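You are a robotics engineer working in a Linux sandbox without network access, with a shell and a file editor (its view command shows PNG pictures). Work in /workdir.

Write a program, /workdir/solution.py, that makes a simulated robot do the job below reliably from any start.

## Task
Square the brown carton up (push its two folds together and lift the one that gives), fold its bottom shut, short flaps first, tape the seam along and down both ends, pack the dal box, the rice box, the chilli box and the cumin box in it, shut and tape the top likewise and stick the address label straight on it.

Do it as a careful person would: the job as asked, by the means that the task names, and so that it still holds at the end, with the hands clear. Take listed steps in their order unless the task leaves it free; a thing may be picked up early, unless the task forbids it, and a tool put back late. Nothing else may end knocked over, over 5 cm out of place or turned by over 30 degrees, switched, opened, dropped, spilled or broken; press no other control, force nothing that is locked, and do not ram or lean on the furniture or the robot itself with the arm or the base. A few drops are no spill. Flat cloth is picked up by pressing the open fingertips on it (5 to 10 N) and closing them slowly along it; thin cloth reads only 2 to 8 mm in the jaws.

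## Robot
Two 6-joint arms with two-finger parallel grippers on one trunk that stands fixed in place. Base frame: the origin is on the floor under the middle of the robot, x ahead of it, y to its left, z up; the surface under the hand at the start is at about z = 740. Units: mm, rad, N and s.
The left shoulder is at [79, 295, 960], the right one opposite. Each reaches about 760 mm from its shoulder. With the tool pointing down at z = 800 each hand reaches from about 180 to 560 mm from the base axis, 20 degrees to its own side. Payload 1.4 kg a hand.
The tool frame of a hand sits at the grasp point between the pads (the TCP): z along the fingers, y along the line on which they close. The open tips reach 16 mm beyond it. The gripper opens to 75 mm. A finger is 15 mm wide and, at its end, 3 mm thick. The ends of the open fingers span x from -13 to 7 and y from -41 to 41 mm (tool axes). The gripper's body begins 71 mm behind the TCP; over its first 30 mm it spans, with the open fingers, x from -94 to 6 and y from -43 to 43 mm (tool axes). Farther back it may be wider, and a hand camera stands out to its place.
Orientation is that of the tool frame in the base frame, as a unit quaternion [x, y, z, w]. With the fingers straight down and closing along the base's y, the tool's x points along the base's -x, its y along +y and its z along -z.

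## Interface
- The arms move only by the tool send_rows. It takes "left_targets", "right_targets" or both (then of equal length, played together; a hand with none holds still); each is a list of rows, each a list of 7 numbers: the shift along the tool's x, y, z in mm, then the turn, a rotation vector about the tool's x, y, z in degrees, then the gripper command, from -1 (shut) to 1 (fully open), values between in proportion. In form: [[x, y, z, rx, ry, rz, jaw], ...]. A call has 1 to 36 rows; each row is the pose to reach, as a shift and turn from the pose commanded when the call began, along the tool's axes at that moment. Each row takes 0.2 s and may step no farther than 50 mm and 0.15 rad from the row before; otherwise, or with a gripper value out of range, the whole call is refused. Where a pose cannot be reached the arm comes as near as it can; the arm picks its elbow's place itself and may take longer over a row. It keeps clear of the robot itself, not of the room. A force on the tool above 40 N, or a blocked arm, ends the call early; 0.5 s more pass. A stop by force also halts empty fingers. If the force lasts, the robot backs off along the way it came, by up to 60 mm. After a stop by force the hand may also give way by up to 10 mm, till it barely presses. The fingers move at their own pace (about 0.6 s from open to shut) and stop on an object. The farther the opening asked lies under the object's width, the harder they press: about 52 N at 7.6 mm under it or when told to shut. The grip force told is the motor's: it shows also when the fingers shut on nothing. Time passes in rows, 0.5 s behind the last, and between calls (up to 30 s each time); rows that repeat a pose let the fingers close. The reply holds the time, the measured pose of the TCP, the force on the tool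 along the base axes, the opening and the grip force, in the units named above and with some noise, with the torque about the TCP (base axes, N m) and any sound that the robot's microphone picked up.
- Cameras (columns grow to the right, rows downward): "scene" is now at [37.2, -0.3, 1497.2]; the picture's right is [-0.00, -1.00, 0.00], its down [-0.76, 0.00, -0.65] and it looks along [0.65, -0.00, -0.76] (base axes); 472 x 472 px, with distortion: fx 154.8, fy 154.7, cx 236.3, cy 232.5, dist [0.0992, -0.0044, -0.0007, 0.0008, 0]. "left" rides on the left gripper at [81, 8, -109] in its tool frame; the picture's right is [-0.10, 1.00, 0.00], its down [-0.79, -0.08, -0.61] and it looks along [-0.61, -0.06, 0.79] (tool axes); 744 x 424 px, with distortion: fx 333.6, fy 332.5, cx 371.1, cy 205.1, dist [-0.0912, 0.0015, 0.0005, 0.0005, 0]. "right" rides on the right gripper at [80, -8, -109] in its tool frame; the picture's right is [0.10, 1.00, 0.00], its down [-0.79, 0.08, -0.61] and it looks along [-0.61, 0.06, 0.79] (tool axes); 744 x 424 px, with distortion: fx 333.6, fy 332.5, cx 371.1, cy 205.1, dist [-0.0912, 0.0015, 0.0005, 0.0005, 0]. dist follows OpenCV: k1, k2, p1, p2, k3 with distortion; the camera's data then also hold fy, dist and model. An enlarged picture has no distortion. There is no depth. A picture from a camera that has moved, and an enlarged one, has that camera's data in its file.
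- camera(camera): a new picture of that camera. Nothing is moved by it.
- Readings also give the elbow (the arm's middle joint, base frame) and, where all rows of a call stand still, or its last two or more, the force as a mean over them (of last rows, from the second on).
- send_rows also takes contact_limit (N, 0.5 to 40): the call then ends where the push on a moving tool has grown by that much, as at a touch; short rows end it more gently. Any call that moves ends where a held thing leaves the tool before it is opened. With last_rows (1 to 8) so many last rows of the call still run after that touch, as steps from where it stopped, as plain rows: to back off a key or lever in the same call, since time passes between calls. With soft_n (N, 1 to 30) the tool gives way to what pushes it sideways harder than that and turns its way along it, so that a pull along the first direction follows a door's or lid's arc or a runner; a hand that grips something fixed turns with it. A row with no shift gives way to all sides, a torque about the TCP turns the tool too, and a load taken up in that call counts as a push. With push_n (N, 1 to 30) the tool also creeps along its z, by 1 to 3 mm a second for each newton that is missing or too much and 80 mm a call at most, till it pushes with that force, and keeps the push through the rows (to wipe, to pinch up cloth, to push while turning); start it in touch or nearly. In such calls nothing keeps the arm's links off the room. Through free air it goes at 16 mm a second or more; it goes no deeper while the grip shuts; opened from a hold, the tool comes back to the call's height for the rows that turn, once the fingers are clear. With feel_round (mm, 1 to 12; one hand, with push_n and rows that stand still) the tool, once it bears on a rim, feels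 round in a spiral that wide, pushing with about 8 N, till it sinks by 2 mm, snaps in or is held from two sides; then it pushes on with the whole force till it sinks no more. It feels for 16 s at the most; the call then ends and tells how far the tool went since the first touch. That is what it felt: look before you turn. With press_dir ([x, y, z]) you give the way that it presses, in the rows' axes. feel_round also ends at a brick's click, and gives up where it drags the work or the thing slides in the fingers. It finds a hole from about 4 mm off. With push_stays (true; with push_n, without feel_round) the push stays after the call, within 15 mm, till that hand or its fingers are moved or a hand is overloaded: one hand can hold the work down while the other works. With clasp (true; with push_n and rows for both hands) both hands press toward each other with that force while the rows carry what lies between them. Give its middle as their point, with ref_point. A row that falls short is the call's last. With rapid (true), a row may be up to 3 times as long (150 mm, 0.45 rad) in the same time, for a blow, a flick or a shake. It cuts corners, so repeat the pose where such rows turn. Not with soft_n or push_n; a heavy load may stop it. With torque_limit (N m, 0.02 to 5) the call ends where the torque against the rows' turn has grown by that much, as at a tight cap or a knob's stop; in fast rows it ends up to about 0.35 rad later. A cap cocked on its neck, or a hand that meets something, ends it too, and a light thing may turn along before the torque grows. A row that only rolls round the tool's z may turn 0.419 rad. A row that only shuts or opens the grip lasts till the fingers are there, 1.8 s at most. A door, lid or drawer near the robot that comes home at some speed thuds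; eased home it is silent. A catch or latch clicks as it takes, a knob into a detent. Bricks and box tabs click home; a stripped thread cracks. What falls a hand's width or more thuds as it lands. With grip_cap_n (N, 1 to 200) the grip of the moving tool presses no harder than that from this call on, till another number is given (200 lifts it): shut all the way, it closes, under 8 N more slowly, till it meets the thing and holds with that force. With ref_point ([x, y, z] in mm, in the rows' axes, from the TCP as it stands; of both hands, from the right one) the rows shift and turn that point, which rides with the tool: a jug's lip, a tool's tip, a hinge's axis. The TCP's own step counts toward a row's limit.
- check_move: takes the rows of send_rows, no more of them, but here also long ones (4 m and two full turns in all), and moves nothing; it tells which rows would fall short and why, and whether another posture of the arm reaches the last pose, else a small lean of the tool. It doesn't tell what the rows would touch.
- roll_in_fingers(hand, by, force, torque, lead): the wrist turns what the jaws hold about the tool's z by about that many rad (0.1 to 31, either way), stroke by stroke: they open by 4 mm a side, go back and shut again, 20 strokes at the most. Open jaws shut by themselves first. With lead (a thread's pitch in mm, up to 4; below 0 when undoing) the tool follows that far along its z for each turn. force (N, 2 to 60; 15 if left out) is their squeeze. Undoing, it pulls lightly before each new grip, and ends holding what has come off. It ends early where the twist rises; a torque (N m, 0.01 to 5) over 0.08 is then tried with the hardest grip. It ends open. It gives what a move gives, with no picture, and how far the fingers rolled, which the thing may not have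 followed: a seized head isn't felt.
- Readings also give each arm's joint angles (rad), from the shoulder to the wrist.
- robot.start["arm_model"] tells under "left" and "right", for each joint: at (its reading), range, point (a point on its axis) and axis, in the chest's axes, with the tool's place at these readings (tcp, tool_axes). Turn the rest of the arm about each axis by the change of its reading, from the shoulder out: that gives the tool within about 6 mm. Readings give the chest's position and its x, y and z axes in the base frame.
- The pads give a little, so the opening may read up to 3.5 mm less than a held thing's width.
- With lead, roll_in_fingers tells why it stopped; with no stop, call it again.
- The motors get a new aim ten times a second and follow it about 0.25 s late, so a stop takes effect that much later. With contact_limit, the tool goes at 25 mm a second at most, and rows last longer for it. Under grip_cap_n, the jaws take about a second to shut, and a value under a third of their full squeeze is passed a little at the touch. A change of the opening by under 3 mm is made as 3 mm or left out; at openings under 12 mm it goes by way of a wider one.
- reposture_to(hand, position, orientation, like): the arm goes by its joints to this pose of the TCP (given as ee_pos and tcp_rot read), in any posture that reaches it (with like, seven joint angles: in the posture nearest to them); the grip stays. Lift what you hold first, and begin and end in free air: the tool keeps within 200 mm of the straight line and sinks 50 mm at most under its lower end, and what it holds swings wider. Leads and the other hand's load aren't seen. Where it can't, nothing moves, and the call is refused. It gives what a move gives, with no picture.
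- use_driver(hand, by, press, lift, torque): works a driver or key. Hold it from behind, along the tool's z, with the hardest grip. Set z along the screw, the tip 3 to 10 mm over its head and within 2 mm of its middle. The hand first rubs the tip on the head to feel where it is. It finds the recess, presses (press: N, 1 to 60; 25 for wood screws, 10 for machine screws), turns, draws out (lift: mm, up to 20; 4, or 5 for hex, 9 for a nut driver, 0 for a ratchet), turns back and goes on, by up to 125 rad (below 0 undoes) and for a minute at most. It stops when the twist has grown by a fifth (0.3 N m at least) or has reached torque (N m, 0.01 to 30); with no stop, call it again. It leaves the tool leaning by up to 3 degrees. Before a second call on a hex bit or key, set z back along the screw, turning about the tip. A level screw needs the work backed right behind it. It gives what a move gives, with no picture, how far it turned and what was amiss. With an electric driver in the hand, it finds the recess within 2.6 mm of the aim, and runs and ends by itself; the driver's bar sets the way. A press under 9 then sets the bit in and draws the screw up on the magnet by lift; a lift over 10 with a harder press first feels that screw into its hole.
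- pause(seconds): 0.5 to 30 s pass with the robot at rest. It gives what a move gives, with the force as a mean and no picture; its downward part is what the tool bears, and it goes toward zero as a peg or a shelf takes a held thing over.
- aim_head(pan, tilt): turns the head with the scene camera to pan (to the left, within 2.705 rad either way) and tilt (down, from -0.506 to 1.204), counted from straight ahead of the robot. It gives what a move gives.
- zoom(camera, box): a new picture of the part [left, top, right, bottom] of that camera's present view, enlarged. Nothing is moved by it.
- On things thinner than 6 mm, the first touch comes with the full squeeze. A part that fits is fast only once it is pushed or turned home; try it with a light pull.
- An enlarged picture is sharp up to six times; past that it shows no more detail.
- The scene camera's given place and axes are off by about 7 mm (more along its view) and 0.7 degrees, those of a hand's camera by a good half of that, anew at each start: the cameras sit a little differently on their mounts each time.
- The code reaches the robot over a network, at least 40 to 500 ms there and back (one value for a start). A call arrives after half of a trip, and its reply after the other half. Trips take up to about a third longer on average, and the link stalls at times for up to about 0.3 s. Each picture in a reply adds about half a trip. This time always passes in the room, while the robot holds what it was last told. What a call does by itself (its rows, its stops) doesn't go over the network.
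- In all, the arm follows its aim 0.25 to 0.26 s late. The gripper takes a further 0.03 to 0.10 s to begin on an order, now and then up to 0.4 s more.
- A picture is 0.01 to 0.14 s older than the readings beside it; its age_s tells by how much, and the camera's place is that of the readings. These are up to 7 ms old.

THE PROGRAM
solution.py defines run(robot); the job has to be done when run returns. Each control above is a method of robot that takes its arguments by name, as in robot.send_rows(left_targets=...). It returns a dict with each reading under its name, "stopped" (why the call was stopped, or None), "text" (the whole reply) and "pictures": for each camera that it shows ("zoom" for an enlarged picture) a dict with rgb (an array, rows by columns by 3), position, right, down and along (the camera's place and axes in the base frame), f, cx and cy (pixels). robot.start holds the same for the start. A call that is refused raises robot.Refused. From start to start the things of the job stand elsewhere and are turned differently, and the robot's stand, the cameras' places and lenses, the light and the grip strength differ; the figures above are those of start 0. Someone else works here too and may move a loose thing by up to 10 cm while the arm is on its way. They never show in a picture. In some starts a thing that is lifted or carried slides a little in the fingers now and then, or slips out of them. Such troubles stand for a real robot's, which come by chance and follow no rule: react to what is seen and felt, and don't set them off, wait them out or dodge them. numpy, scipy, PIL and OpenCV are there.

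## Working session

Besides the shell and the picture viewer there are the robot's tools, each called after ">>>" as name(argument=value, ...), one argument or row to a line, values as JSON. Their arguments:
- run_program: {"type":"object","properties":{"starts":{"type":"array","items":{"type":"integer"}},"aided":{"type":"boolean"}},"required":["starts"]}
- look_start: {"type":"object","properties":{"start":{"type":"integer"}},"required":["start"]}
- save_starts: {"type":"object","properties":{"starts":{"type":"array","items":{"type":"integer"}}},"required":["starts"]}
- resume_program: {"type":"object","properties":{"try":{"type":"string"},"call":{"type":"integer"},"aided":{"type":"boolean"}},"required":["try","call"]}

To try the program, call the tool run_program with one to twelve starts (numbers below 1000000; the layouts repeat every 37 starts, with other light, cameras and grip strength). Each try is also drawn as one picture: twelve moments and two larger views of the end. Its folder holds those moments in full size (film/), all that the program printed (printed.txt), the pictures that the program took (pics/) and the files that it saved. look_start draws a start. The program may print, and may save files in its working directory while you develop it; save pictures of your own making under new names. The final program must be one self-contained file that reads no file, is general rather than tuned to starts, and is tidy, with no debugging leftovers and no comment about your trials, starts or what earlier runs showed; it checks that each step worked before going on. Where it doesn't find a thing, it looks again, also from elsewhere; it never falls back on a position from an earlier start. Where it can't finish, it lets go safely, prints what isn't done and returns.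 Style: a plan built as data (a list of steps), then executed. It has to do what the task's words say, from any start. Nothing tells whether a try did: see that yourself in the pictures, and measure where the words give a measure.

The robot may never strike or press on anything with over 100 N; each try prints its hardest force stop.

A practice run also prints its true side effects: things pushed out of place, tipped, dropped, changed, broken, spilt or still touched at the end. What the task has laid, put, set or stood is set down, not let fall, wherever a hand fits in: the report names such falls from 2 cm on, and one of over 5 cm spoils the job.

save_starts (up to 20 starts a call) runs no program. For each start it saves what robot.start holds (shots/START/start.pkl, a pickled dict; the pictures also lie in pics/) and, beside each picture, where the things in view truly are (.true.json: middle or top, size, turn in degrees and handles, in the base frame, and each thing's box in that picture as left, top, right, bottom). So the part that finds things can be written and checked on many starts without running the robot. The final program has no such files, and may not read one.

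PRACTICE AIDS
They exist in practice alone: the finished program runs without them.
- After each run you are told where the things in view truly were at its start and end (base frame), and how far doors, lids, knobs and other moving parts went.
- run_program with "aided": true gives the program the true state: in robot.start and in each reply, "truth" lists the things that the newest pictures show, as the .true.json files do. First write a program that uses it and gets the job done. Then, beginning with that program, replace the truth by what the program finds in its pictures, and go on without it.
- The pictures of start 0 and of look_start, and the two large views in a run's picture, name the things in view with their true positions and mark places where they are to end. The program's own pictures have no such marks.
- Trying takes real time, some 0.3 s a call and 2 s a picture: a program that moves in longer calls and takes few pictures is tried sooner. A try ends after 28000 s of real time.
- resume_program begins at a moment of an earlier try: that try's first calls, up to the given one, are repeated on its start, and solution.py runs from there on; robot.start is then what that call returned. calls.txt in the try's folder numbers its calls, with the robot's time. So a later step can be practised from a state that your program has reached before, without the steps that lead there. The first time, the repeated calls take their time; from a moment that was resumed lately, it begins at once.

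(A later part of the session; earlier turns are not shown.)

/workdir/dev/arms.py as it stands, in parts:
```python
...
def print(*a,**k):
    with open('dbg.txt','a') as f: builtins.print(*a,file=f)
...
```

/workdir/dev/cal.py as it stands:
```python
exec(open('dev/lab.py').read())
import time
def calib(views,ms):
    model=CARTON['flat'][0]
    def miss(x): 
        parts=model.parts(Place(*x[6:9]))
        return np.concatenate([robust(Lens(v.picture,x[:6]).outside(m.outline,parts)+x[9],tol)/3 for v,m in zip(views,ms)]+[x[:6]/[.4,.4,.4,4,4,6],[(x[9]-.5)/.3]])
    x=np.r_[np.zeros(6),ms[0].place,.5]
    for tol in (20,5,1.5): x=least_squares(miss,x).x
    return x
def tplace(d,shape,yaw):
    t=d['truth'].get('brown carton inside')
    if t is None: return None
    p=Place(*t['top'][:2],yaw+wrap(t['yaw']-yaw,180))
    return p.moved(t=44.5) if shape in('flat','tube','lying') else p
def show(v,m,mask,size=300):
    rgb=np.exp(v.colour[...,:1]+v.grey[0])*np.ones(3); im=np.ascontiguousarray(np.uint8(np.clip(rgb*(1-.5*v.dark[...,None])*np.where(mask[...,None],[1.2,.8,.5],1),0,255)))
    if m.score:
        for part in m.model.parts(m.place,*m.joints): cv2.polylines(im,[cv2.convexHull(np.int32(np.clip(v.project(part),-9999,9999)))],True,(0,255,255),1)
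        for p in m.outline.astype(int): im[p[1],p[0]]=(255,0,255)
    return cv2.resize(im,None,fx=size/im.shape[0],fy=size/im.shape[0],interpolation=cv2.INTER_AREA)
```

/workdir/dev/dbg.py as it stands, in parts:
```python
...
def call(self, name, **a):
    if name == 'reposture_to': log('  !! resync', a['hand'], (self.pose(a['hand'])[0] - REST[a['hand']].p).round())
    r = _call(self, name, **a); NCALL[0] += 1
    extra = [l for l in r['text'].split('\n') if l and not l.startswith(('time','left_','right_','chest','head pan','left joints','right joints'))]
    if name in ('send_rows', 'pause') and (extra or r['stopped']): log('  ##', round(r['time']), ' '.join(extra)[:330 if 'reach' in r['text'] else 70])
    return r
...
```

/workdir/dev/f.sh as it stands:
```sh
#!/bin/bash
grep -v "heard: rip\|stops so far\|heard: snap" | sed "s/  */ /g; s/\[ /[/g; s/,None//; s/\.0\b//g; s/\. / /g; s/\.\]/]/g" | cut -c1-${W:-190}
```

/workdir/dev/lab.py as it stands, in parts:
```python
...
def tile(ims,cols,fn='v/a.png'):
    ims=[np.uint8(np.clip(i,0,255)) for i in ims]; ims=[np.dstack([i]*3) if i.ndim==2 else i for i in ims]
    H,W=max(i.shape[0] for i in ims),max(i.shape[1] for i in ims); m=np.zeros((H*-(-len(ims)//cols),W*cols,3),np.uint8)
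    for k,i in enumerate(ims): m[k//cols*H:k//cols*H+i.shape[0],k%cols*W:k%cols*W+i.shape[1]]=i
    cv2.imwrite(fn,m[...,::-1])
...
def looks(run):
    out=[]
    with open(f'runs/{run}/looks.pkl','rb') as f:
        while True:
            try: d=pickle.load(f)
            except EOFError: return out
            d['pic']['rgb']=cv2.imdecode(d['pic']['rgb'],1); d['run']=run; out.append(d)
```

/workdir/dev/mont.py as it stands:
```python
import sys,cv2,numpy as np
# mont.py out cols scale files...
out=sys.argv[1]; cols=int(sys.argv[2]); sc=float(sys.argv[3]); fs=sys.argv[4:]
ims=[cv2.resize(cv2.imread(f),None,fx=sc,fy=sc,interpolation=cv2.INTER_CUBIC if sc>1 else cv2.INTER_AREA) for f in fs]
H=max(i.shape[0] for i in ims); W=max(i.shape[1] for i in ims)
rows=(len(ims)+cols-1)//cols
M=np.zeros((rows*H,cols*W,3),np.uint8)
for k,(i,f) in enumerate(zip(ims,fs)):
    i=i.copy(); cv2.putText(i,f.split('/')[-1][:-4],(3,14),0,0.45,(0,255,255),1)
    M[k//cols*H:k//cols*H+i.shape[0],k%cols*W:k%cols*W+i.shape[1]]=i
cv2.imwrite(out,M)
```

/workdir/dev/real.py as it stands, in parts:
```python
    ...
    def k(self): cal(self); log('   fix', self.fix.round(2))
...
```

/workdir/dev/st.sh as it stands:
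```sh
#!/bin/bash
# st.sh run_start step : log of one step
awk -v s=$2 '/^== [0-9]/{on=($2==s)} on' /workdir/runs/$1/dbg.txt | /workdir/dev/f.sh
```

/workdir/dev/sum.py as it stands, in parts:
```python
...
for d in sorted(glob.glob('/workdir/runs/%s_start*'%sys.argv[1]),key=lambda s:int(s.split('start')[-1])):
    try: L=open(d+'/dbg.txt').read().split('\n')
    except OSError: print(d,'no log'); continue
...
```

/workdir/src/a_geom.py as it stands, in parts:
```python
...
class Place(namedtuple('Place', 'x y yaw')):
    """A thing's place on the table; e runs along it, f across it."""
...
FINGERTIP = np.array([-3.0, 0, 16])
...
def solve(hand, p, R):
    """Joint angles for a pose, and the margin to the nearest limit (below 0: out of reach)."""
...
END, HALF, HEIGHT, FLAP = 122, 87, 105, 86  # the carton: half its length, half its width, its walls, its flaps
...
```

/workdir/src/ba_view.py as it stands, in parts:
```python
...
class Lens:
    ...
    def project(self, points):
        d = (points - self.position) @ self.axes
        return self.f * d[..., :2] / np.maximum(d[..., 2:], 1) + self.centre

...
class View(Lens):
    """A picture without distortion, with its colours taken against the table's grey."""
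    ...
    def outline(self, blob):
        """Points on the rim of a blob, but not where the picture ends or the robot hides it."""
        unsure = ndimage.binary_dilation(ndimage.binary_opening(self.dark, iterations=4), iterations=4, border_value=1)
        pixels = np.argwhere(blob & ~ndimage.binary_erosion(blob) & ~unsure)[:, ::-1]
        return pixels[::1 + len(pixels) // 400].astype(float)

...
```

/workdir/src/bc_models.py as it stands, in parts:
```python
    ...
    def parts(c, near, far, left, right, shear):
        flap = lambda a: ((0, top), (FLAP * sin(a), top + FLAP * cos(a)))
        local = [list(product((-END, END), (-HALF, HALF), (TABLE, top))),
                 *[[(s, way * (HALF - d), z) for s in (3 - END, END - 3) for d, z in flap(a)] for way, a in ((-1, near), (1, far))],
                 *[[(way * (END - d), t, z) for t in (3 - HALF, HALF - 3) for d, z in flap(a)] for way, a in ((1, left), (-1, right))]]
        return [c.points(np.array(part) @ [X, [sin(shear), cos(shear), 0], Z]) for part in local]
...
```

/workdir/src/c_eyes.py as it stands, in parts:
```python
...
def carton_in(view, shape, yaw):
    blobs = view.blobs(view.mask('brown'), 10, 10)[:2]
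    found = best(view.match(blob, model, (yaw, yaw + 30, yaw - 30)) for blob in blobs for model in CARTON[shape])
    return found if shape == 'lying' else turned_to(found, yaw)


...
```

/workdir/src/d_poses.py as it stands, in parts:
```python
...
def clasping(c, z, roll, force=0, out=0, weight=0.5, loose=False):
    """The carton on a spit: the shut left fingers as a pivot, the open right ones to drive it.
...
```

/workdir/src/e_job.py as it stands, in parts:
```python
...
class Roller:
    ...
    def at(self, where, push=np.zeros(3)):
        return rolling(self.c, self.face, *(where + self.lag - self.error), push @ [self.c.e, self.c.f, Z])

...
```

```bash
cd /workdir && grep -h "?eye carton" runs/091*/dbg.txt | dev/f.sh | cut -c14-90 | awk '{k=$1} {print}' | sed -n '1,200p' | grep -c .; for s in 4 8 19 20 21 22 23 25 26 27; do python3 - $s <<'E'
import sys,re,numpy as np
E={}
for l in open('/workdir/runs/091_start%s/err.txt'%sys.argv[1]):
    w=l.split()
    if w[1]=='carton' and not l.strip().endswith('None'):
        e=[float(x) for x in re.findall(r'-?\d+\.?\d*',l.rsplit('[',1)[1])]; E.setdefault(w[2],[]).append(e)
print(sys.argv[1],' '.join('%s m%s x%s'%(k[:8],np.median(v,0).round().astype(int),np.abs(v).max(0).astype(int)) for k,v in E.items()).replace('  ',' ').replace('[ ','['))
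E
done; grep "fix" runs/091*/dbg.txt | dev/f.sh | cut -c10-80 | sed 's#/dbg.txt##'
```

```text
48
4 lying m[-1 2 1] x[4 3 1] stand m[-7 -1 0] x[12 1 1] bottom m[-1 0 0] x[4 5 1] open m[1 0 0] x[2 1 1] top m[-1 0 0] x[4 1 1]
8 lying m[-3 6 1] x[9 7 1] stand m[-12  3  0] x[24 3 0] bottom m[2 3 0] x[7 5 1] open m[-1 4 1] x[3 5 1]
19 lying m[0 0 0] x[7 1 1] stand m[-6 -1 0] x[9 1 0] bottom m[0 0 0] x[5 9 1] open m[2 -1 0] x[2 1 0] top m[0 -1 0] x[3 2 1]
20 lying m[5 1 1] x[19 5 1] stand m[-11  0  0] x[12 0 0] bottom m[1 -1 0] x[12 25 10] open m[3 1 0] x[3 2 1]
21 lying m[-1 5 0] x[4 6 1] stand m[-12  2  0] x[13 2 0] bottom m[0 14 0] x[6 32 1] open m[0 5 0] x[3 5 1] top m[2 4 0] x[4 5 1]
22 lying m[-4 5 0] x[7 7 1] stand m[-10  3  0] x[12 3 0] bottom m[-4 5 0] x[6 8 1] open m[0 4 0] x[2 5 1] top m[-2 5 0] x[5 5 0]
23 lying m[0 2 1] x[1 4 1] stand m[-9 -2 0] x[16 3 1] bottom m[2 0 0] x[4 5 1] open m[3 1 0] x[4 2 1]
25 lying m[0 4 0] x[3 5 1] stand m[-16 -2  0] x[17 2 5] bottom m[0 1 0] x[6 6 1] open m[3 1 0] x[3 1 0] top m[0 0 0] x[4 1 1]
26 lying m[-4 4 0] x[8 6 0] stand m[-2 3 0] x[2 3 0] bottom m[-3 4 0] x[6 10 1] open m[0 4 0] x[1 5 1]
27 lying m[-4 3 1] x[5 3 1] stand m[-2 1 0] x[3 1 1] bottom m[-4 1 0] x[7 9 1] open m[-3 1 0] x[5 2 1] top m[-2 1 0] x[5 2 1]
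start19: fix [0.03 -0.5 -0.19 2.97 -3.25 5.24]
start20: fix [0.29 0.04 0.57 1.43 1.53 -6.72]
start21: fix [-0.44 0.04 0.24 3.22 3.86 5.55]
start22: fix [-0.01 0.21 0.26 2.4 0.72 16.44]
start23: fix [-0.14 0.09 -0.16 5.93 -1.5 -5.99]
start25: fix [-0.14 0.01 -0.22 5.06 -0.77 -8.61]
start26: fix [0.21 -0.24 -0.27 5.24 -1.9 8.99]
start27: fix [-0.09 0.09 -0.13 6.79 -3.9 -3.84]
start4: fix [-0.81 -0.04 0.06 0.88 4.46 -3.86]
start8: fix [-0.5 0.15 -0.29 1.57 -0.31 -7.91]
```

```bash
cd /workdir && cat > dev/lk.py <<'E'
# lk.py run name t1 t2 ... : recorded looks nearest to those times, with the fit
import sys
exec(open('dev/cal.py').read())
L=[l for l in looks(sys.argv[1]) if sys.argv[2] in l['name']]; ims=[]
for t in map(float,sys.argv[3:]):
    l=min(L,key=lambda l:abs(l['time']-t)); v=View(l['pic'],l['fix'],l['grey']) if l['info'][0]=='scene' or 'label' in l['name'] else View(l['pic']); im=l['pic']['rgb'].copy()
    if l['name']=='carton':
        m=carton_in(v,l['info'][2],l['info'][1][2]); print(round(l['time']),l['info'][2],round(m.score,2),np.round(m.place),np.round(m.joints),'true',np.round(tplace(l,l['info'][2],m.place.yaw) or 0))
        for part in m.model.parts(m.place,*m.joints): cv2.polylines(im,[cv2.convexHull(np.int32(np.clip(v.project(part),-9999,9999)))],True,(0,255,255),1)
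        for p in m.outline.astype(int): im[p[1],p[0]]=(255,0,255)
    ims.append(cv2.resize(im,None,fx=380/im.shape[0],fy=380/im.shape[0],interpolation=cv2.INTER_AREA))
tile(ims,min(4,len(ims)))
E
grep "carton bottom" runs/091_start21/err.txt | cut -c1-100 | head -8; python3 dev/lk.py 091_start21 carton 400 440 1100
```

```text
336 carton bottom ajar 0.96 [-2. -1. 89. 89. -3.] [447.  21.  88.] [-3.  3. -1.]
397 carton bottom 0.87 [89. 89. 89. 89. -0.] [434.  25.  92.] [-2. 22. -0.]
418 carton bottom 0.87 [89. 89. 89. 89. -0.] [434.  25.  92.] [-2. 23. -0.]
523 carton bottom 0.85 [61. 56. 89. 89.  1.] [431.  31.  92.] [-1. 32.  0.]
545 carton bottom 0.85 [75. 56. 89. 89.  1.] [431.  30.  92.] [-2. 32.  0.]
676 carton bottom 0.85 [89. 89. 89. 89.  1.] [429.  42.  92.] [-3. 32.  0.]
697 carton bottom 0.85 [89. 89. 89. 89. -1.] [429.  47.  92.] [ 2. 32.  0.]
815 carton bottom 0.85 [45. 56. 89. 89. -0.] [427.  52.  93.] [-0. 32.  1.]
397 bottom 0.87 [434.  25.  92.] [89. 89. 89. 89. -0.] true [412.  26.  92.]
418 bottom 0.87 [434.  25.  92.] [89. 89. 89. 89. -0.] true [411.  26.  92.]
1114 bottom 0.87 [393.  81.  93.] [89. 89. 89. 89. -1.] true [389.  80.  93.]
```

View /workdir/v/a.png

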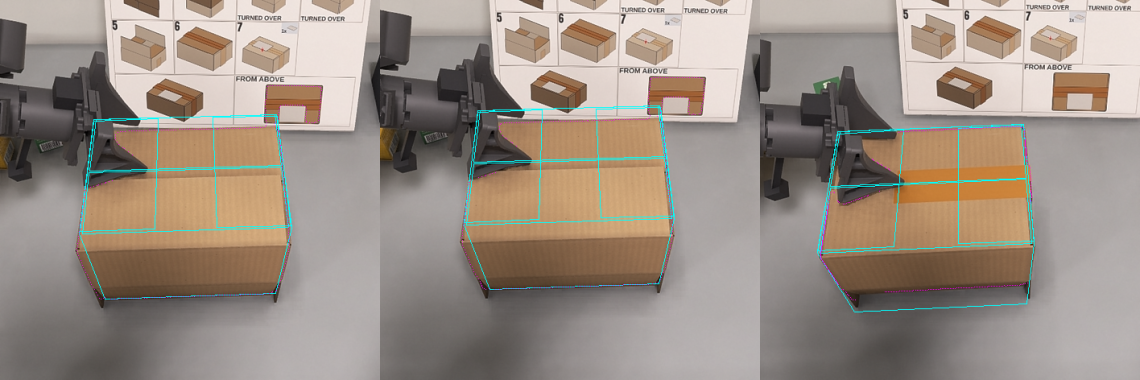

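```bash
cd /workdir && W=230 dev/st.sh 091_start20 14 | grep -v "?eye" | head -8;  W=260 dev/st.sh 091_start20 15 | head -5; echo; W=200 dev/st.sh 091_start23 12 | head -14
```

```text
== 14 pack the rice box call 593 t=1309
half t=1333 l tip[434 80 879] e[9 -8 53] F[1 1 18] g49 i:([451,46,748],94) ftf:15.9 btf:-8
half t=1337 l tip[442 82 876] e[6 -1 50] F[1 4 16] g49 i:([451,46,748],94) ftf:20.4 btf:-8
half t=1341 l tip[420 80 880] e[8 -7 53] F[-1 4 20] g49 i:([451,46,748],94) ftf:4.9 btf:-8
half t=1345 l tip[436 81 873] e[12 -16 46] F[2 2 17] g49 i:([451,46,748],93) ftf:13.5 btf:-8
half t=1390 l tip[438 80 878] e[14 -9 51] F[2 1 18] g49 i:([451,46,748],93) ftf:19 btf:-8
half t=1394 l tip[452 82 874] e[17 -2 47] F[4 2 14] g49 i:([451,46,748],93) ftf:29.6 btf:-8
half t=1398 l tip[429 79 880] e[17 -8 53] F[3 1 20] g49 i:([451,46,748],93) ftf:12.3 btf:-8
== 15 pack the chilli box call 755 t=1654
lag [-9 6 -7] t=1665 l tip[427 177 809] e[-5 24 -11] F[-3 11 0] g0 | r tip[483 -76 827] e[17 -38 -5] F[1 -13 0] g0 i:([455,34,754],101) ltf:2.3
lag [1 -1 -1] t=1667 l tip[429 185 809] e[-3 27 -8] F[-4 12 1] g0 | r tip[460 -72 822] e[11 -38 -12] F[5 -14 -1] g0 i:([444,42,752],95) ltf:2.3
 ?eye chilli box None hand (85, 45, 60) [218 159 104] err [2 -3 7]
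 !! resync left [32 11 51]

== 12 turn the carton over call 316 t=686
 ## 700 right hand out of reach, approached as far as the arm can: row 16 (row 16: the arm would meet the robot's body; short by 9 mm and 0.052 rad)
clasped t=700 l tip[450 103 854] e[23 28 -8] F[0 1 1] g0 | r tip[373 -157 768] e[33 -34 40] F[-4 -6 8] g49 i:([431,-25,921],81)
rolled t=714 l tip[476 100 904] e[23 27 -5] F[0 0 0] g0 | r tip[430 -165 940] e[-1 -33 31] F[0 0 0] g50 i:([431,-28,921],81)
down t=718 l tip[476 105 801] e[23 31 -6] F[-3 0 2] g0 | r tip[442 -167 840] e[11 -35 32] F[0 1 0] g50 i:([431,-28,921],81)
 ## 720 the left wrist leant on something, up to 4 N
 !! resync left [-39 -8 8]
 !! resync right [-36 -20 14]
```

```bash
cd /workdir && W=200 dev/st.sh 091_start26 13 | head -8; W=170 dev/st.sh 091_start26 14 | head -12; echo; W=170 dev/st.sh 091_start27 13 | head -14; W=200 dev/st.sh 091_start27 19 | grep -v roller | sed 's/l tip[^|]*|//' | tail -9
```

```text
== 13 pack the dal box call 324 t=680
half t=706 l tip[433 88 821] e[-1 -3 -6] F[-1 1 -3] g49 i:([402,47,748],89)
 ## 708 the left forearm leant on something, up to 8 N
in t=708 l tip[456 78 797] e[10 -11 12] F[0 0 0] g49 i:([432,57,748],81)
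 ## 710 the left forearm leant on something, up to 8 N
 ## 713 the left forearm leant on something, up to 5 N
== 14 pack the rice box call 341 t=720
 moved carton [406 48 89] [443 57 81]
lag [-0 -2 -1] t=731 l tip[395 174 808] e[8 23 -8] F[1 7 0] g0 | r tip[418 -71 813] e[5 -19 -8] F[0 -6 0] g0 i:([409,50,748],93) ltf:7 rtf:8.4
half t=762 l tip[385 88 850] e[1 -4 23] F[2 -5 12] g49 i:([409,50,748],93)
half t=765 l tip[397 82 850] e[2 -5 23] F[3 -6 11] g49 i:([409,50,748],93)
half t=769 l tip[374 88 850] e[3 -4 23] F[1 -4 11] g49 i:([409,50,748],93)
half t=773 l tip[385 96 850] e[2 -5 23] F[2 -6 10] g49 i:([409,51,748],93)
half t=814 l tip[385 88 850] e[1 -5 24] F[-1 -2 11] g49 i:([409,51,748],93)
half t=818 l tip[397 84 851] e[2 -4 24] F[0 -3 8] g49 i:([409,51,748],93)
half t=822 l tip[375 88 850] e[3 -4 23] F[2 -5 11] g49 i:([409,51,748],92)
half t=826 l tip[386 97 850] e[2 -5 24] F[-1 -4 9] g49 i:([409,52,748],92)
half t=866 l tip[386 89 849] e[2 -5 22] F[-1 -4 10] g49 i:([409,52,748],92)

== 13 pack the dal box call 372 t=761
 ## 773 stopped in row 7 (left hand): the held thing left the tool; the comman
 ?eye dal box None 0.88 (100, 50, 66) [320 450 15] err [5 -6 6]
 moved dal box [284 462 -1] [320 450 15]
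>> Trouble: a move ended early: stopped in row 6 (left hand): the force on the tool passed its limit at 40 N (the readings are from after the stop); the commanded pose is
 ?eye dal box None 0.88 (100, 50, 66) [320 450 15] err [5 -5 6]
half t=831 l tip[452 75 818] e[0 -3 -9] F[-1 0 -2] g47 i:([423,39,748],88)
in t=834 l tip[468 69 797] e[3 -9 11] F[-1 0 4] g47 i:([432,38,748],88)
feel t=1114  r tip[451 -132 1018] e[-2 -30 -52] F[-1 -5 -4] g22 i:([436,29,748],87)
wall t=1115  r tip[453 -127 993] e[1 -45 -64] F[-1 -6 -2] g22 i:([436,29,748],87)
wall t=1119  r tip[453 -123 1044] e[1 -39 -76] F[1 -5 -6] g22 i:([436,29,748],87)
top t=1129  r tip[452 -112 1066] e[5 4 34] F[0 0 4] g22 i:([436,29,748],87)
mid t=1135  r tip[457 23 1068] e[5 -1 35] F[1 -1 4] g22 i:([436,29,748],87)
taped t=1150 l tip[446 79 856] e[-1 2 -5] F[0 0 0] g70 i:([436,29,748],87)
 end 100
 !! resync left [-8 -7 12]
 moved tape gun [340 -520 34] [478 -524 67]
```

```bash
cd /workdir && grep -h "stopped in row" runs/091_start{27,25,21,8}/dbg.txt | grep "##" | dev/f.sh| cut -c1-90; W=150 dev/st.sh 091_start25 22 | sed 's/l tip[^|]*|//' | grep -v "^touch\|^side\|^feel\|^wall" | head -14; W=150 dev/st.sh 091_start25 24 | grep -v search | head -8; grep label runs/091_start25/err.txt | cut -c1-80 | head -5;  W=150 dev/st.sh 091_start22 25 | head -12
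```

```text
 ## 346 stopped in row 16 (right hand): the held thing left the tool; the comm
 ## 773 stopped in row 7 (left hand): the held thing left the tool; the comman
 ## 1099 stopped in row 4 (left hand): the held thing left the tool; the comman
== 22 tape the other end and half of the top call 609 t=1635
 roller true [-73 29] 859 err [29 -24 -18]
 roller true [-49 -114] 854 err [-38 -27 -8]
 roller true [-140 -56] 832 err [-80 -24 6]
 roller true [-140 -53] 812 err [-81 -36 4]
 roller true [-53 -49] 864 err [-76 -30 -12]
 roller true [-2 -62] 859 err [-79 -28 -25]
 roller true [-17 -58] 858 err [-79 -30 -24]
>> Trouble: a move ended early: stopped in row 7 (right hand): the arm was blocked; the commanded pose is now the measured one
 !! resync right [200 448 -13]
 !! resync left [-8 -10 14]
held t=1780 l tip[431 84 845] e[57 -36 83] F[0 -1 20] g70 i:([432,28,748],-92)
 moved tape gun [380 -460 -107] [556 -525 180]
 ?eye tape gun None hand4 rise 0 [380 -465 252] err [8 1 -4]
== 24 stick the label on call 855 t=2233
label None t=2256 r tip[389 2 886] e[0 0 2] F[0 0 1] g0 i:([432,28,748],-92)
label None t=2287 r tip[391 1 888] e[1 0 3] F[0 -1 0] g0 i:([432,28,748],-92)
label None t=2317 r tip[390 1 887] e[1 -1 2] F[0 0 0] g0 i:([432,28,748],-92)
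>> Trouble: could not take the label
label None t=2368 r tip[389 4 889] e[0 1 4] F[0 -1 0] g0 C:([519,25,792],-92,90)
 ?eye label None 0.94 [816] [580 -682 172] err [303 -277 -11]
 moved label [840 -387 2] [580 -682 172]
24 label None 0.98 [815.] [ 756. -386.    1.] [-3. -2. -0.]
2233 label None 0.98 [815.] [ 756. -386.  181.] [ 3.  2. -0.]
2266 label None 0.98 [815.] [ 784. -386.  182.] [3. 2. 1.]
2297 label None 0.99 [815.] [ 812. -386.    2.] [-4. -3. -0.]
2347 label None 0.95 [815.] [ 840. -387.    2.] [-5. -2.  0.]
== 25 put the tape gun back call 632 t=1416
 ?eye tape gun None hand4 rise 22 [371 -475 236] err [-19 3 3]
 ?eye tape gun None hand4 rise 23 [330 -526 9] err [-19 -1 3]
 ?eye tape gun None hand12 rise 27 [327 -524 370] err [-19 -2 4]
 ?eye tape gun None hand4 rise 25 [325 -525 369] err [-21 -1 3]
 moved tape gun [322 -519 9] [357 -533 8]
 ?eye tape gun None hand4 rise 25 [335 -533 11] err [-21 -1 3]
 moved tape gun [322 -519 9] [361 -535 7]
 ?eye tape gun None hand4 rise 21 [341 -533 9] err [-19 -2 2]
>> Trouble: could not put the tape gun in its place
== END t=1538
```

```bash
cd /workdir && W=210 dev/st.sh 091_start21 17 | tail -5; W=210 dev/st.sh 091_start21 18;  W=150 dev/st.sh 091_start21 19 | head -8; W=210 dev/st.sh 091_start8 17 | head -12
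```

```text
down t=1677 l tip[464 160 815] e[25 29 6] F[0 14 1] g0 | r tip[442 -101 817] e[0 -25 8] F[-3 -12 1] g50 i:([448,30,749],85)
span 174 t=1699 l tip[435 119 891] e[9 10 6] F[-2 4 3] g0 | r tip[422 -54 893] e[7 -5 9] F[-2 -4 2] g0 i:([446,29,749],86) ltf:37.1 rtf:40.2 ftf:-8.5
short t=1716 l tip[434 92 833] e[10 -9 17] F[0 -1 3] g0 | r tip[427 -32 833] e[15 12 22] F[-1 0 3] g0 i:([446,29,749],86) ltf:97.5 rtf:104.2 ftf:-8.5
slid t=1730 l tip[434 92 832] e[10 -8 16] F[0 0 3] g0 | r tip[482 94 854] e[2 -3 4] F[-2 -2 0] g0 i:([446,29,749],86) ltf:79.9 rtf:105.4 ftf:-8.5
bridge t=1736 l tip[434 94 831] e[10 -7 15] F[0 -1 3] g0 | r tip[479 100 822] e[52 52 110] F[-4 -3 20] g0 i:([446,29,748],86) rtf:106.9 ftf:-8.5
== 18 fold the long flaps of the top call 702 t=1742
near 10 t=1748 l tip[377 50 915] e[-22 -9 -16] F[-5 0 1] g0 | r tip[478 100 821] e[66 51 111] F[-1 -3 20] g0 i:([446,30,748],86) ltf:92.8 rtf:106.9 ftf:11.2
near 45 t=1750 l tip[412 47 895] e[-6 -19 16] F[-6 -1 5] g0 | r tip[478 100 821] e[69 50 111] F[0 -4 20] g0 i:([446,30,748],86) ltf:92.9 rtf:106.8 ftf:45.7
near 55 t=1752 l tip[413 47 892] e[-4 -20 30] F[-12 5 12] g0 | r tip[478 100 821] e[70 50 111] F[1 -2 18] g0 i:([446,30,748],86) ltf:93 rtf:106.9 ftf:47.8
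drawn t=1760 l tip[422 53 885] e[3 -6 11] F[-1 0 1] g0 | r tip[474 -119 949] e[0 2 -2] F[4 0 -1] g0 i:([450,-71,748],69) ltf:85.7 rtf:81.9 ftf:23.3
long t=1774 l tip[366 49 781] e[1 1 2] F[-1 0 0] g0 | r tip[537 9 890] e[-6 -2 2] F[-1 0 0] g0 i:([528,10,748],106) ltf:85.4 rtf:81.5 ftf:22.2
far t=1788 l tip[359 7 830] e[1 1 1] F[0 0 1] g0 | r tip[452 0 800] e[16 13 28] F[1 1 3] g0 i:([484,5,748],85) ltf:108.6 rtf:64 ftf:-3.3
held t=1801 l tip[454 90 833] e[57 -32 75] F[-1 1 16] g70 | r tip[457 -3 799] e[21 10 27] F[2 1 4] g0 i:([490,-7,748],73) ltf:108.8 rtf:106.6 ftf:2.3
shut t=1808 l tip[448 82 829] e[51 -40 71] F[-2 -5 14] g70 i:([490,-6,748],74) ltf:71.4 rtf:106.7 ftf:4.8
== 19 tape one end and half the seam of the top call 721 t=1810
 moved carton [451 29 86] [494 -5 74]
 moved carton [494 -5 74] [534 -31 61]
lag [9 -3 -12] t=1840 l tip[408 150 791] e[-2 32 -20] F[1 8 -1] g0 | r tip[467 -96 817] e[18 -41 -16] F[1 -11 0] g0 i:([478,33,748],97) ltf:65.1 rtf:6
lag [5 1 -10] t=1842 l tip[417 147 790] e[-15 34 -15] F[-6 11 2] g0 | r tip[467 -100 821] e[20 -41 -16] F[3 -9 0] g0 i:([486,30,748],98) ltf:65.1 rtf:
lag [-2 6 -3] t=1844 l tip[439 144 790] e[-9 35 -11] F[-3 11 2] g0 | r tip[457 -107 820] e[15 -52 -24] F[2 -12 -1] g0 i:([493,19,748],90) ltf:65.1 rtf
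 moved carton [449 27 91] [491 32 92]
clasped t=1866 l tip[486 161 816] e[9 29 0] F[-2 12 0] g0 | r tip[496 -100 817] e[10 -34 1] F[-1 -14 -1] g50 i:([488,30,748],92) ltf:65.1 rtf:63.9 ftf
== 17 fold the short flaps of the top call 621 t=1498
span 172 t=1508 l tip[401 86 895] e[11 6 10] F[0 4 3] g0 | r tip[402 -85 896] e[6 -5 10] F[-2 -3 3] g0 i:([419,3,748],92) lw:87.7 ltf:43 rtf:34.9
short t=1524 l tip[400 62 833] e[13 -10 19] F[0 -1 3] g0 | r tip[406 -55 842] e[13 17 27] F[-1 2 5] g0 i:([419,3,748],92) lw:87.7 ltf:110.8 rtf:98.8
slid t=1538 l tip[398 66 828] e[11 -7 15] F[1 -1 3] g0 | r tip[486 70 897] e[35 -4 44] F[0 -6 8] g0 i:([425,43,748],103) ltf:66.4 rtf:96.9 btf:-4.9
>> Trouble: a move ended early: stopped in row 14 (right hand): the force on the tool passed its limit at 84 N (the readings are from after the stop); the commanded pose is now the measured one
 !! resync right [4 -0 8]
 moved carton [423 1 92] [430 46 107]
lag [4 7 7] t=1573 l tip[419 144 809] e[-2 35 -19] F[-1 9 0] g0 | r tip[399 -96 796] e[7 -25 -13] F[2 -7 0] g0 i:([423,18,748],90) lw:87.7 ltf:66.4 rtf:53.4
lag [4 4 6] t=1575 l tip[418 148 811] e[0 30 -20] F[1 7 0] g0 | r tip[401 -93 795] e[-2 -30 -12] F[-4 -9 3] g0 i:([427,22,748],90) lw:87.8 ltf:66.4 rtf:53.4
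lag [-0 -1 2] t=1576 l tip[415 152 813] e[-2 31 -20] F[0 7 -1] g0 | r tip[412 -88 794] e[0 -30 -10] F[-3 -10 3] g0 i:([435,27,748],92) lw:87.8 ltf:66.4 rtf:53.4
span 163 t=1595 l tip[402 110 883] e[-2 3 -2] F[0 0 0] g0 | r tip[414 -53 886] e[1 0 2] F[0 1 1] g0 i:([435,27,748],92) lw:87.7 ltf:66.4 rtf:53.4
short t=1611 l tip[411 93 827] e[8 -5 13] F[-1 -1 3] g0 | r tip[424 -26 842] e[13 19 28] F[-1 2 7] g0 i:([435,27,748],92) lw:87.7 ltf:110.8 rtf:106.3
```

```bash
cd /workdir && sed -i 's/\\|stops so far//' dev/f.sh && sed -i '2s/^/sed "s#stops so far: [0-9]*##" | grep -v "^ *## [0-9]* *$" | /' dev/f.sh; sed -i "s/'left joints','right joints'))/'left joints','right joints','stops so far'))/" dev/dbg.py; W=200 dev/st.sh 091_start20 15 | sed -n '4,9p'; W=150 dev/st.sh 091_start27 13 | sed -n 5,7p;  W=150 dev/st.sh 091_start27 19 | grep "##"; cat > /tmp/b.py <<'E'
exec(open('dev/cal.py').read())
for c in (Place(431,-28,81),Place(449,-27,83),Place(384,23,89),Place(419,25,91),Place(448,41,93)):
    o=[]
    for z,roll,out in ((925,8,60),(855,8,25),(855,8,0),(855,20,0),(908,90,0),(814,188,0)):
        g=clasping(c,z,roll,0,out)['right']; q,m=solve('right',g.p,g.R); o.append((np.round(g.p+g.R@FINGERTIP-c.at(-END-out,0,z)).astype(int).tolist(),round(m)))
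    print(tuple(c),o)
g=clasping(Place(431,-28,81),855,8,10)['right']; print(g.p, solve('right',g.p,g.R))
g=clasping(Place(431,-28,81),855,8,0)['right']; print(g.p, solve('right',g.p,g.R))
E
python3 /tmp/b.py; python3 dev/mont.py v/a.png 4 0.7 $(ls runs/091_start25/pics/*zoom.png | awk -F/ '{n=$4+0} n>=1190' | sort -t/ -k4 -n | sed -n '1,1p') ; grep -n "2233\.\|2266\." runs/091_start25/calls.txt | head -4
```

```text
 ## 1662 , the hardest at 40 N
 ## 1665 , the hardest at 40 N
lag [-9 6 -7] t=1665 l tip[427 177 809] e[-5 24 -11] F[-3 11 0] g0 | r tip[483 -76 827] e[17 -38 -5] F[1 -13 0] g0 i:([455,34,754],101) ltf:2.3
 ## 1667 , the hardest at 40 N
lag [1 -1 -1] t=1667 l tip[429 185 809] e[-3 27 -8] F[-4 12 1] g0 | r tip[460 -72 822] e[11 -38 -12] F[5 -14 -1] g0 i:([444,42,752],95) ltf:2.3
 ## 1669 , the hardest at 40 N
 ## 800 , the hardest at 40 N stopped in row 6 (left hand): the
>> Trouble: a move ended early: stopped in row 6 (left hand): the force on the tool passed its limit at 40 N (the readings are from after the stop); t
 ## 801 , the hardest at 40 N
 ## 1075 , the hardest at 40 N
 ## 1076 , the hardest at 40 N
 ## 1079 , the hardest at 40 N
 ## 1080 , the hardest at 40 N
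 ## 1082 , the hardest at 40 N
 ## 1086 , the hardest at 40 N
 ## 1092 , the hardest at 40 N
 ## 1095 , the hardest at 40 N
 ## 1097 , the hardest at 40 N
 ## 1101 , the hardest at 40 N
 ## 1103 , the hardest at 40 N
 ## 1104 , the hardest at 40 N
 ## 1105 , the hardest at 40 N
 ## 1109 , the hardest at 40 N
 ## 1110 , the hardest at 40 N
 ## 1111 , the hardest at 40 N
 ## 1121 , the hardest at 40 N
 ## 1122 , the hardest at 40 N
 ## 1123 , the hardest at 40 N
 ## 1124 , the hardest at 40 N
 ## 1125 , the hardest at 40 N
 ## 1129 , the hardest at 40 N
 ## 1135 , the hardest at 40 N
 ## 1139 , the hardest at 40 N
 ## 1145 heard: thud , the hardest at 40 N stopped in row 24 (ri
 ## 1146 , the hardest at 40 N
 ## 1147 , the hardest at 40 N
 ## 1150 , the hardest at 40 N
 ## 1159 , the hardest at 40 N
 ## 1160 , the hardest at 40 N
 ## 1166 , the hardest at 40 N
 ## 1168 , the hardest at 40 N
 ## 1173 , the hardest at 40 N
 ## 1182 , the hardest at 40 N
 ## 1184 , the hardest at 40 N
 ## 1186 , the hardest at 40 N
 ## 1188 , the hardest at 40 N
 ## 1189 , the hardest at 40 N
 ## 1190 , the hardest at 40 N
 ## 1192 , the hardest at 40 N
 ## 1194 , the hardest at 40 N
 ## 1196 , the hardest at 40 N
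 ## 1198 , the hardest at 40 N
 ## 1202 , the hardest at 40 N
 ## 1204 , the hardest at 40 N
(431, -28, 81) [([0, 0, 0], 8), ([0, 0, 0], 7), ([-60, -11, -138], 1), ([0, 0, 0], 8), ([0, 0, 0], 10), ([0, 0, 0], 8)]
(449, -27, 83) [([0, 0, 0], 7), ([0, 0, 0], 8), ([0, 0, 0], 9), ([0, 0, 0], 9), ([0, 0, 0], 8), ([0, 0, 0], 7)]
(384, 23, 89) [([0, 0, 0], 8), ([0, 0, 0], 8), ([-62, -22, -144], 1), ([-59, -21, -133], 1), ([0, 0, 0], 10), ([0, 0, 0], 8)]
(419, 25, 91) [([0, 0, 0], 8), ([0, 0, 0], 8), ([0, 0, 0], 8), ([0, 0, 0], 9), ([0, 0, 0], 8), ([0, 0, 0], 7)]
(448, 41, 93) [([0, 0, 0], 7), ([0, 0, 0], 7), ([0, 0, 0], 8), ([0, 0, 0], 8), ([0, 0, 0], 8), ([0, 0, 0], 7)]
[ 334.94 -143.22  733.83] (array([ 12.64,  55.53, 161.59, -86.45,  42.6 , -87.78]), np.float64(1.5))
[ 346.69 -173.17  724.1 ] (array([ 10.32,  55.91, 162.24, -86.45,  49.98, -87.64]), np.float64(1.4999999999999432))
855:855 2233.3 s pause
856:856 2233.8 s zoom
868:868 2266.1 s send_rows
869:869 2266.6 s zoomTraceback (most recent call last):
  File "/workdir/dev/mont.py", line 5, in <module>
    H=max(i.shape[0] for i in ims); W=max(i.shape[1] for i in ims)
ValueError: max() iterable argument is empty
```

```bash
cd /workdir; wc src/*.py; cat dev/b.sh; cat src/b_rig.py
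```

```text
  164   832  5676 src/a_geom.py
   92   524  4560 src/b_rig.py
  135   778  6894 src/ba_view.py
   57   312  2425 src/bb_table.py
   65   589  3702 src/bc_models.py
  216  1371 11671 src/c_eyes.py
  217  1702 10448 src/d_poses.py
  797  4619 39389 src/e_job.py
   23    80   732 src/z_run.py
 1766 10807 85497 total
#!/bin/bash
# b.sh [last step] [extra.py]
cd /workdir
cat src/*.py dev/dbg.py dev/real.py dev/full.py $2 | sed "s/'LASTSTEP'/${1:-99}/; s/'FIRSTSTEP'/'${FIRST:-x}'/g" > solution.py
echo "raw_run = run; run = guarded(run)" >> solution.py
python3 -m pyflakes solution.py 2>/dev/null | grep -v redefinition | head
# ---------------------------------------------------------------- moving

REST = {h: Goal(np.array([270.0, 560 * s, 1040]), tool(heading(50 * s, 50))) for h, s in SIDE.items()}


class Rig:
    """Both arms, moved through goals in the base frame."""

    def __init__(self, robot):
        self.robot = robot
        self.state = robot.start
        self.aim = {h: Goal(*self.pose(h), min(75, self.gap(h) + 0.5)) for h in HANDS}
        self.heard = ''

    def pose(self, hand):
        return np.array(self.state[hand + '_ee_pos']), Rotation.from_quat(self.state[hand + '_tcp_rot']).as_matrix()

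    def tip(self, hand):
        p, R = self.pose(hand)
        return p + R @ FINGERTIP

    def gap(self, hand):
        return self.state[hand + '_finger_gap']

    def call(self, name, **arguments):
        self.state = {**self.state, **getattr(self.robot, name)(**arguments)}
        self.heard += ''.join(line for line in self.state['text'].splitlines() if line.startswith('heard'))
        return self.state

    def pause(self, seconds):
        self.call('pause', seconds=seconds)

    def move(self, *stops, step=45, turn=8, hold=0, **options):
        """Goes in straight lines through the stops, each a dict of goals by hand."""
        now = {h: self.aim[h] for h in HANDS if any(h in stop for stop in stops)}
        rows = []
        for stop in stops:
            stop = {h: stop.get(h, now[h]) for h in now}
            stop = {h: g if g.gap is not None else g._replace(gap=now[h].gap) for h, g in stop.items()}
            spin = {h: Rotation.from_matrix(now[h].R.T @ stop[h].R).as_rotvec() for h in now}
            n = max(max(np.linalg.norm(stop[h].p - now[h].p) / step, np.degrees(np.linalg.norm(spin[h])) / turn) for h in now)
            n = max(1, int(np.ceil(n - 1e-6)))
            for k in np.arange(1, n + 1) / n:
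                rows.append({h: Goal(now[h].p + k * (stop[h].p - now[h].p),
                                     now[h].R @ Rotation.from_rotvec(k * spin[h]).as_matrix(), stop[h].gap) for h in now})
            now = stop
        rows += rows[-1:] * hold
        for first in range(0, len(rows), 36):
            self.send(rows[first:first + 36], options)

    def send(self, rows, options):
        targets = {}
        for h in rows[0]:
            p, R, _ = self.aim[h]
            targets[h + '_targets'] = [[*map(float, R.T @ (row[h].p - p)),
                                        *map(float, Rotation.from_matrix(R.T @ row[h].R).as_rotvec(degrees=True)),
                                        float(np.clip(row[h].gap / 37.5 - 1, -1, 1))] for row in rows]
        reply = self.call('send_rows', **targets, **options)
        self.aim.update(rows[-1])
        for h in HANDS:
            fell_short = re.search(r'%s hand out of reach[^(]*\b%d \(' % (h, len(rows)), reply['text'])
            if reply['stopped'] or fell_short or h in rows[0] and 'now the measured' in reply['text']:
                self.aim[h] = Goal(*self.pose(h), self.aim[h].gap)
        if reply['stopped']:
            raise (Slipped if 'left the tool' in reply['stopped'] else Trouble)('a move ended early: ' + reply['stopped'])

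    def arc(self, goals):
        """Stops that lead to the goals by turning the joints evenly."""
        ends = {h: (solve(h, *self.aim[h][:2])[0], solve(h, *g[:2])[0]) for h, g in goals.items()}
        n = 1 + int(max(np.abs(b - a).max() for a, b in ends.values()) / 7)
        return [{h: Goal(*chain(h, a + (b - a) * k / n)[:2], goals[h].gap) for h, (a, b) in ends.items()}
                for k in range(1, n + 1)]

    def swing(self, goals, *stops, **options):
        self.move(*self.arc(goals), *stops, **options)

    def shifted(self, by, hands=HANDS, gap=None):
        """Goals that lie by that much from where the hands are now."""
        return {h: Goal(self.pose(h)[0] + by, self.pose(h)[1], gap) for h in hands}

    def jaws(self, hand, gap, hold=3, **options):
        self.move({hand: self.aim[hand]._replace(gap=gap)}, hold=hold, **options)

    def rest(self, *hands):
        """Takes the hands out of the way. There, in free air, a lost aim shows and is set right."""
        self.swing({h: REST[h] for h in hands or HANDS}, hold=1)
        for h in hands or HANDS:
            (p, R), wanted = self.pose(h), Rotation.from_matrix(REST[h].R)
            if np.linalg.norm(p - REST[h].p) > 6 or np.degrees((wanted.inv() * Rotation.from_matrix(R)).magnitude()) > 2.5:
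                self.call('reposture_to', hand=h, position=list(REST[h].p), orientation=list(wanted.as_quat()))
```

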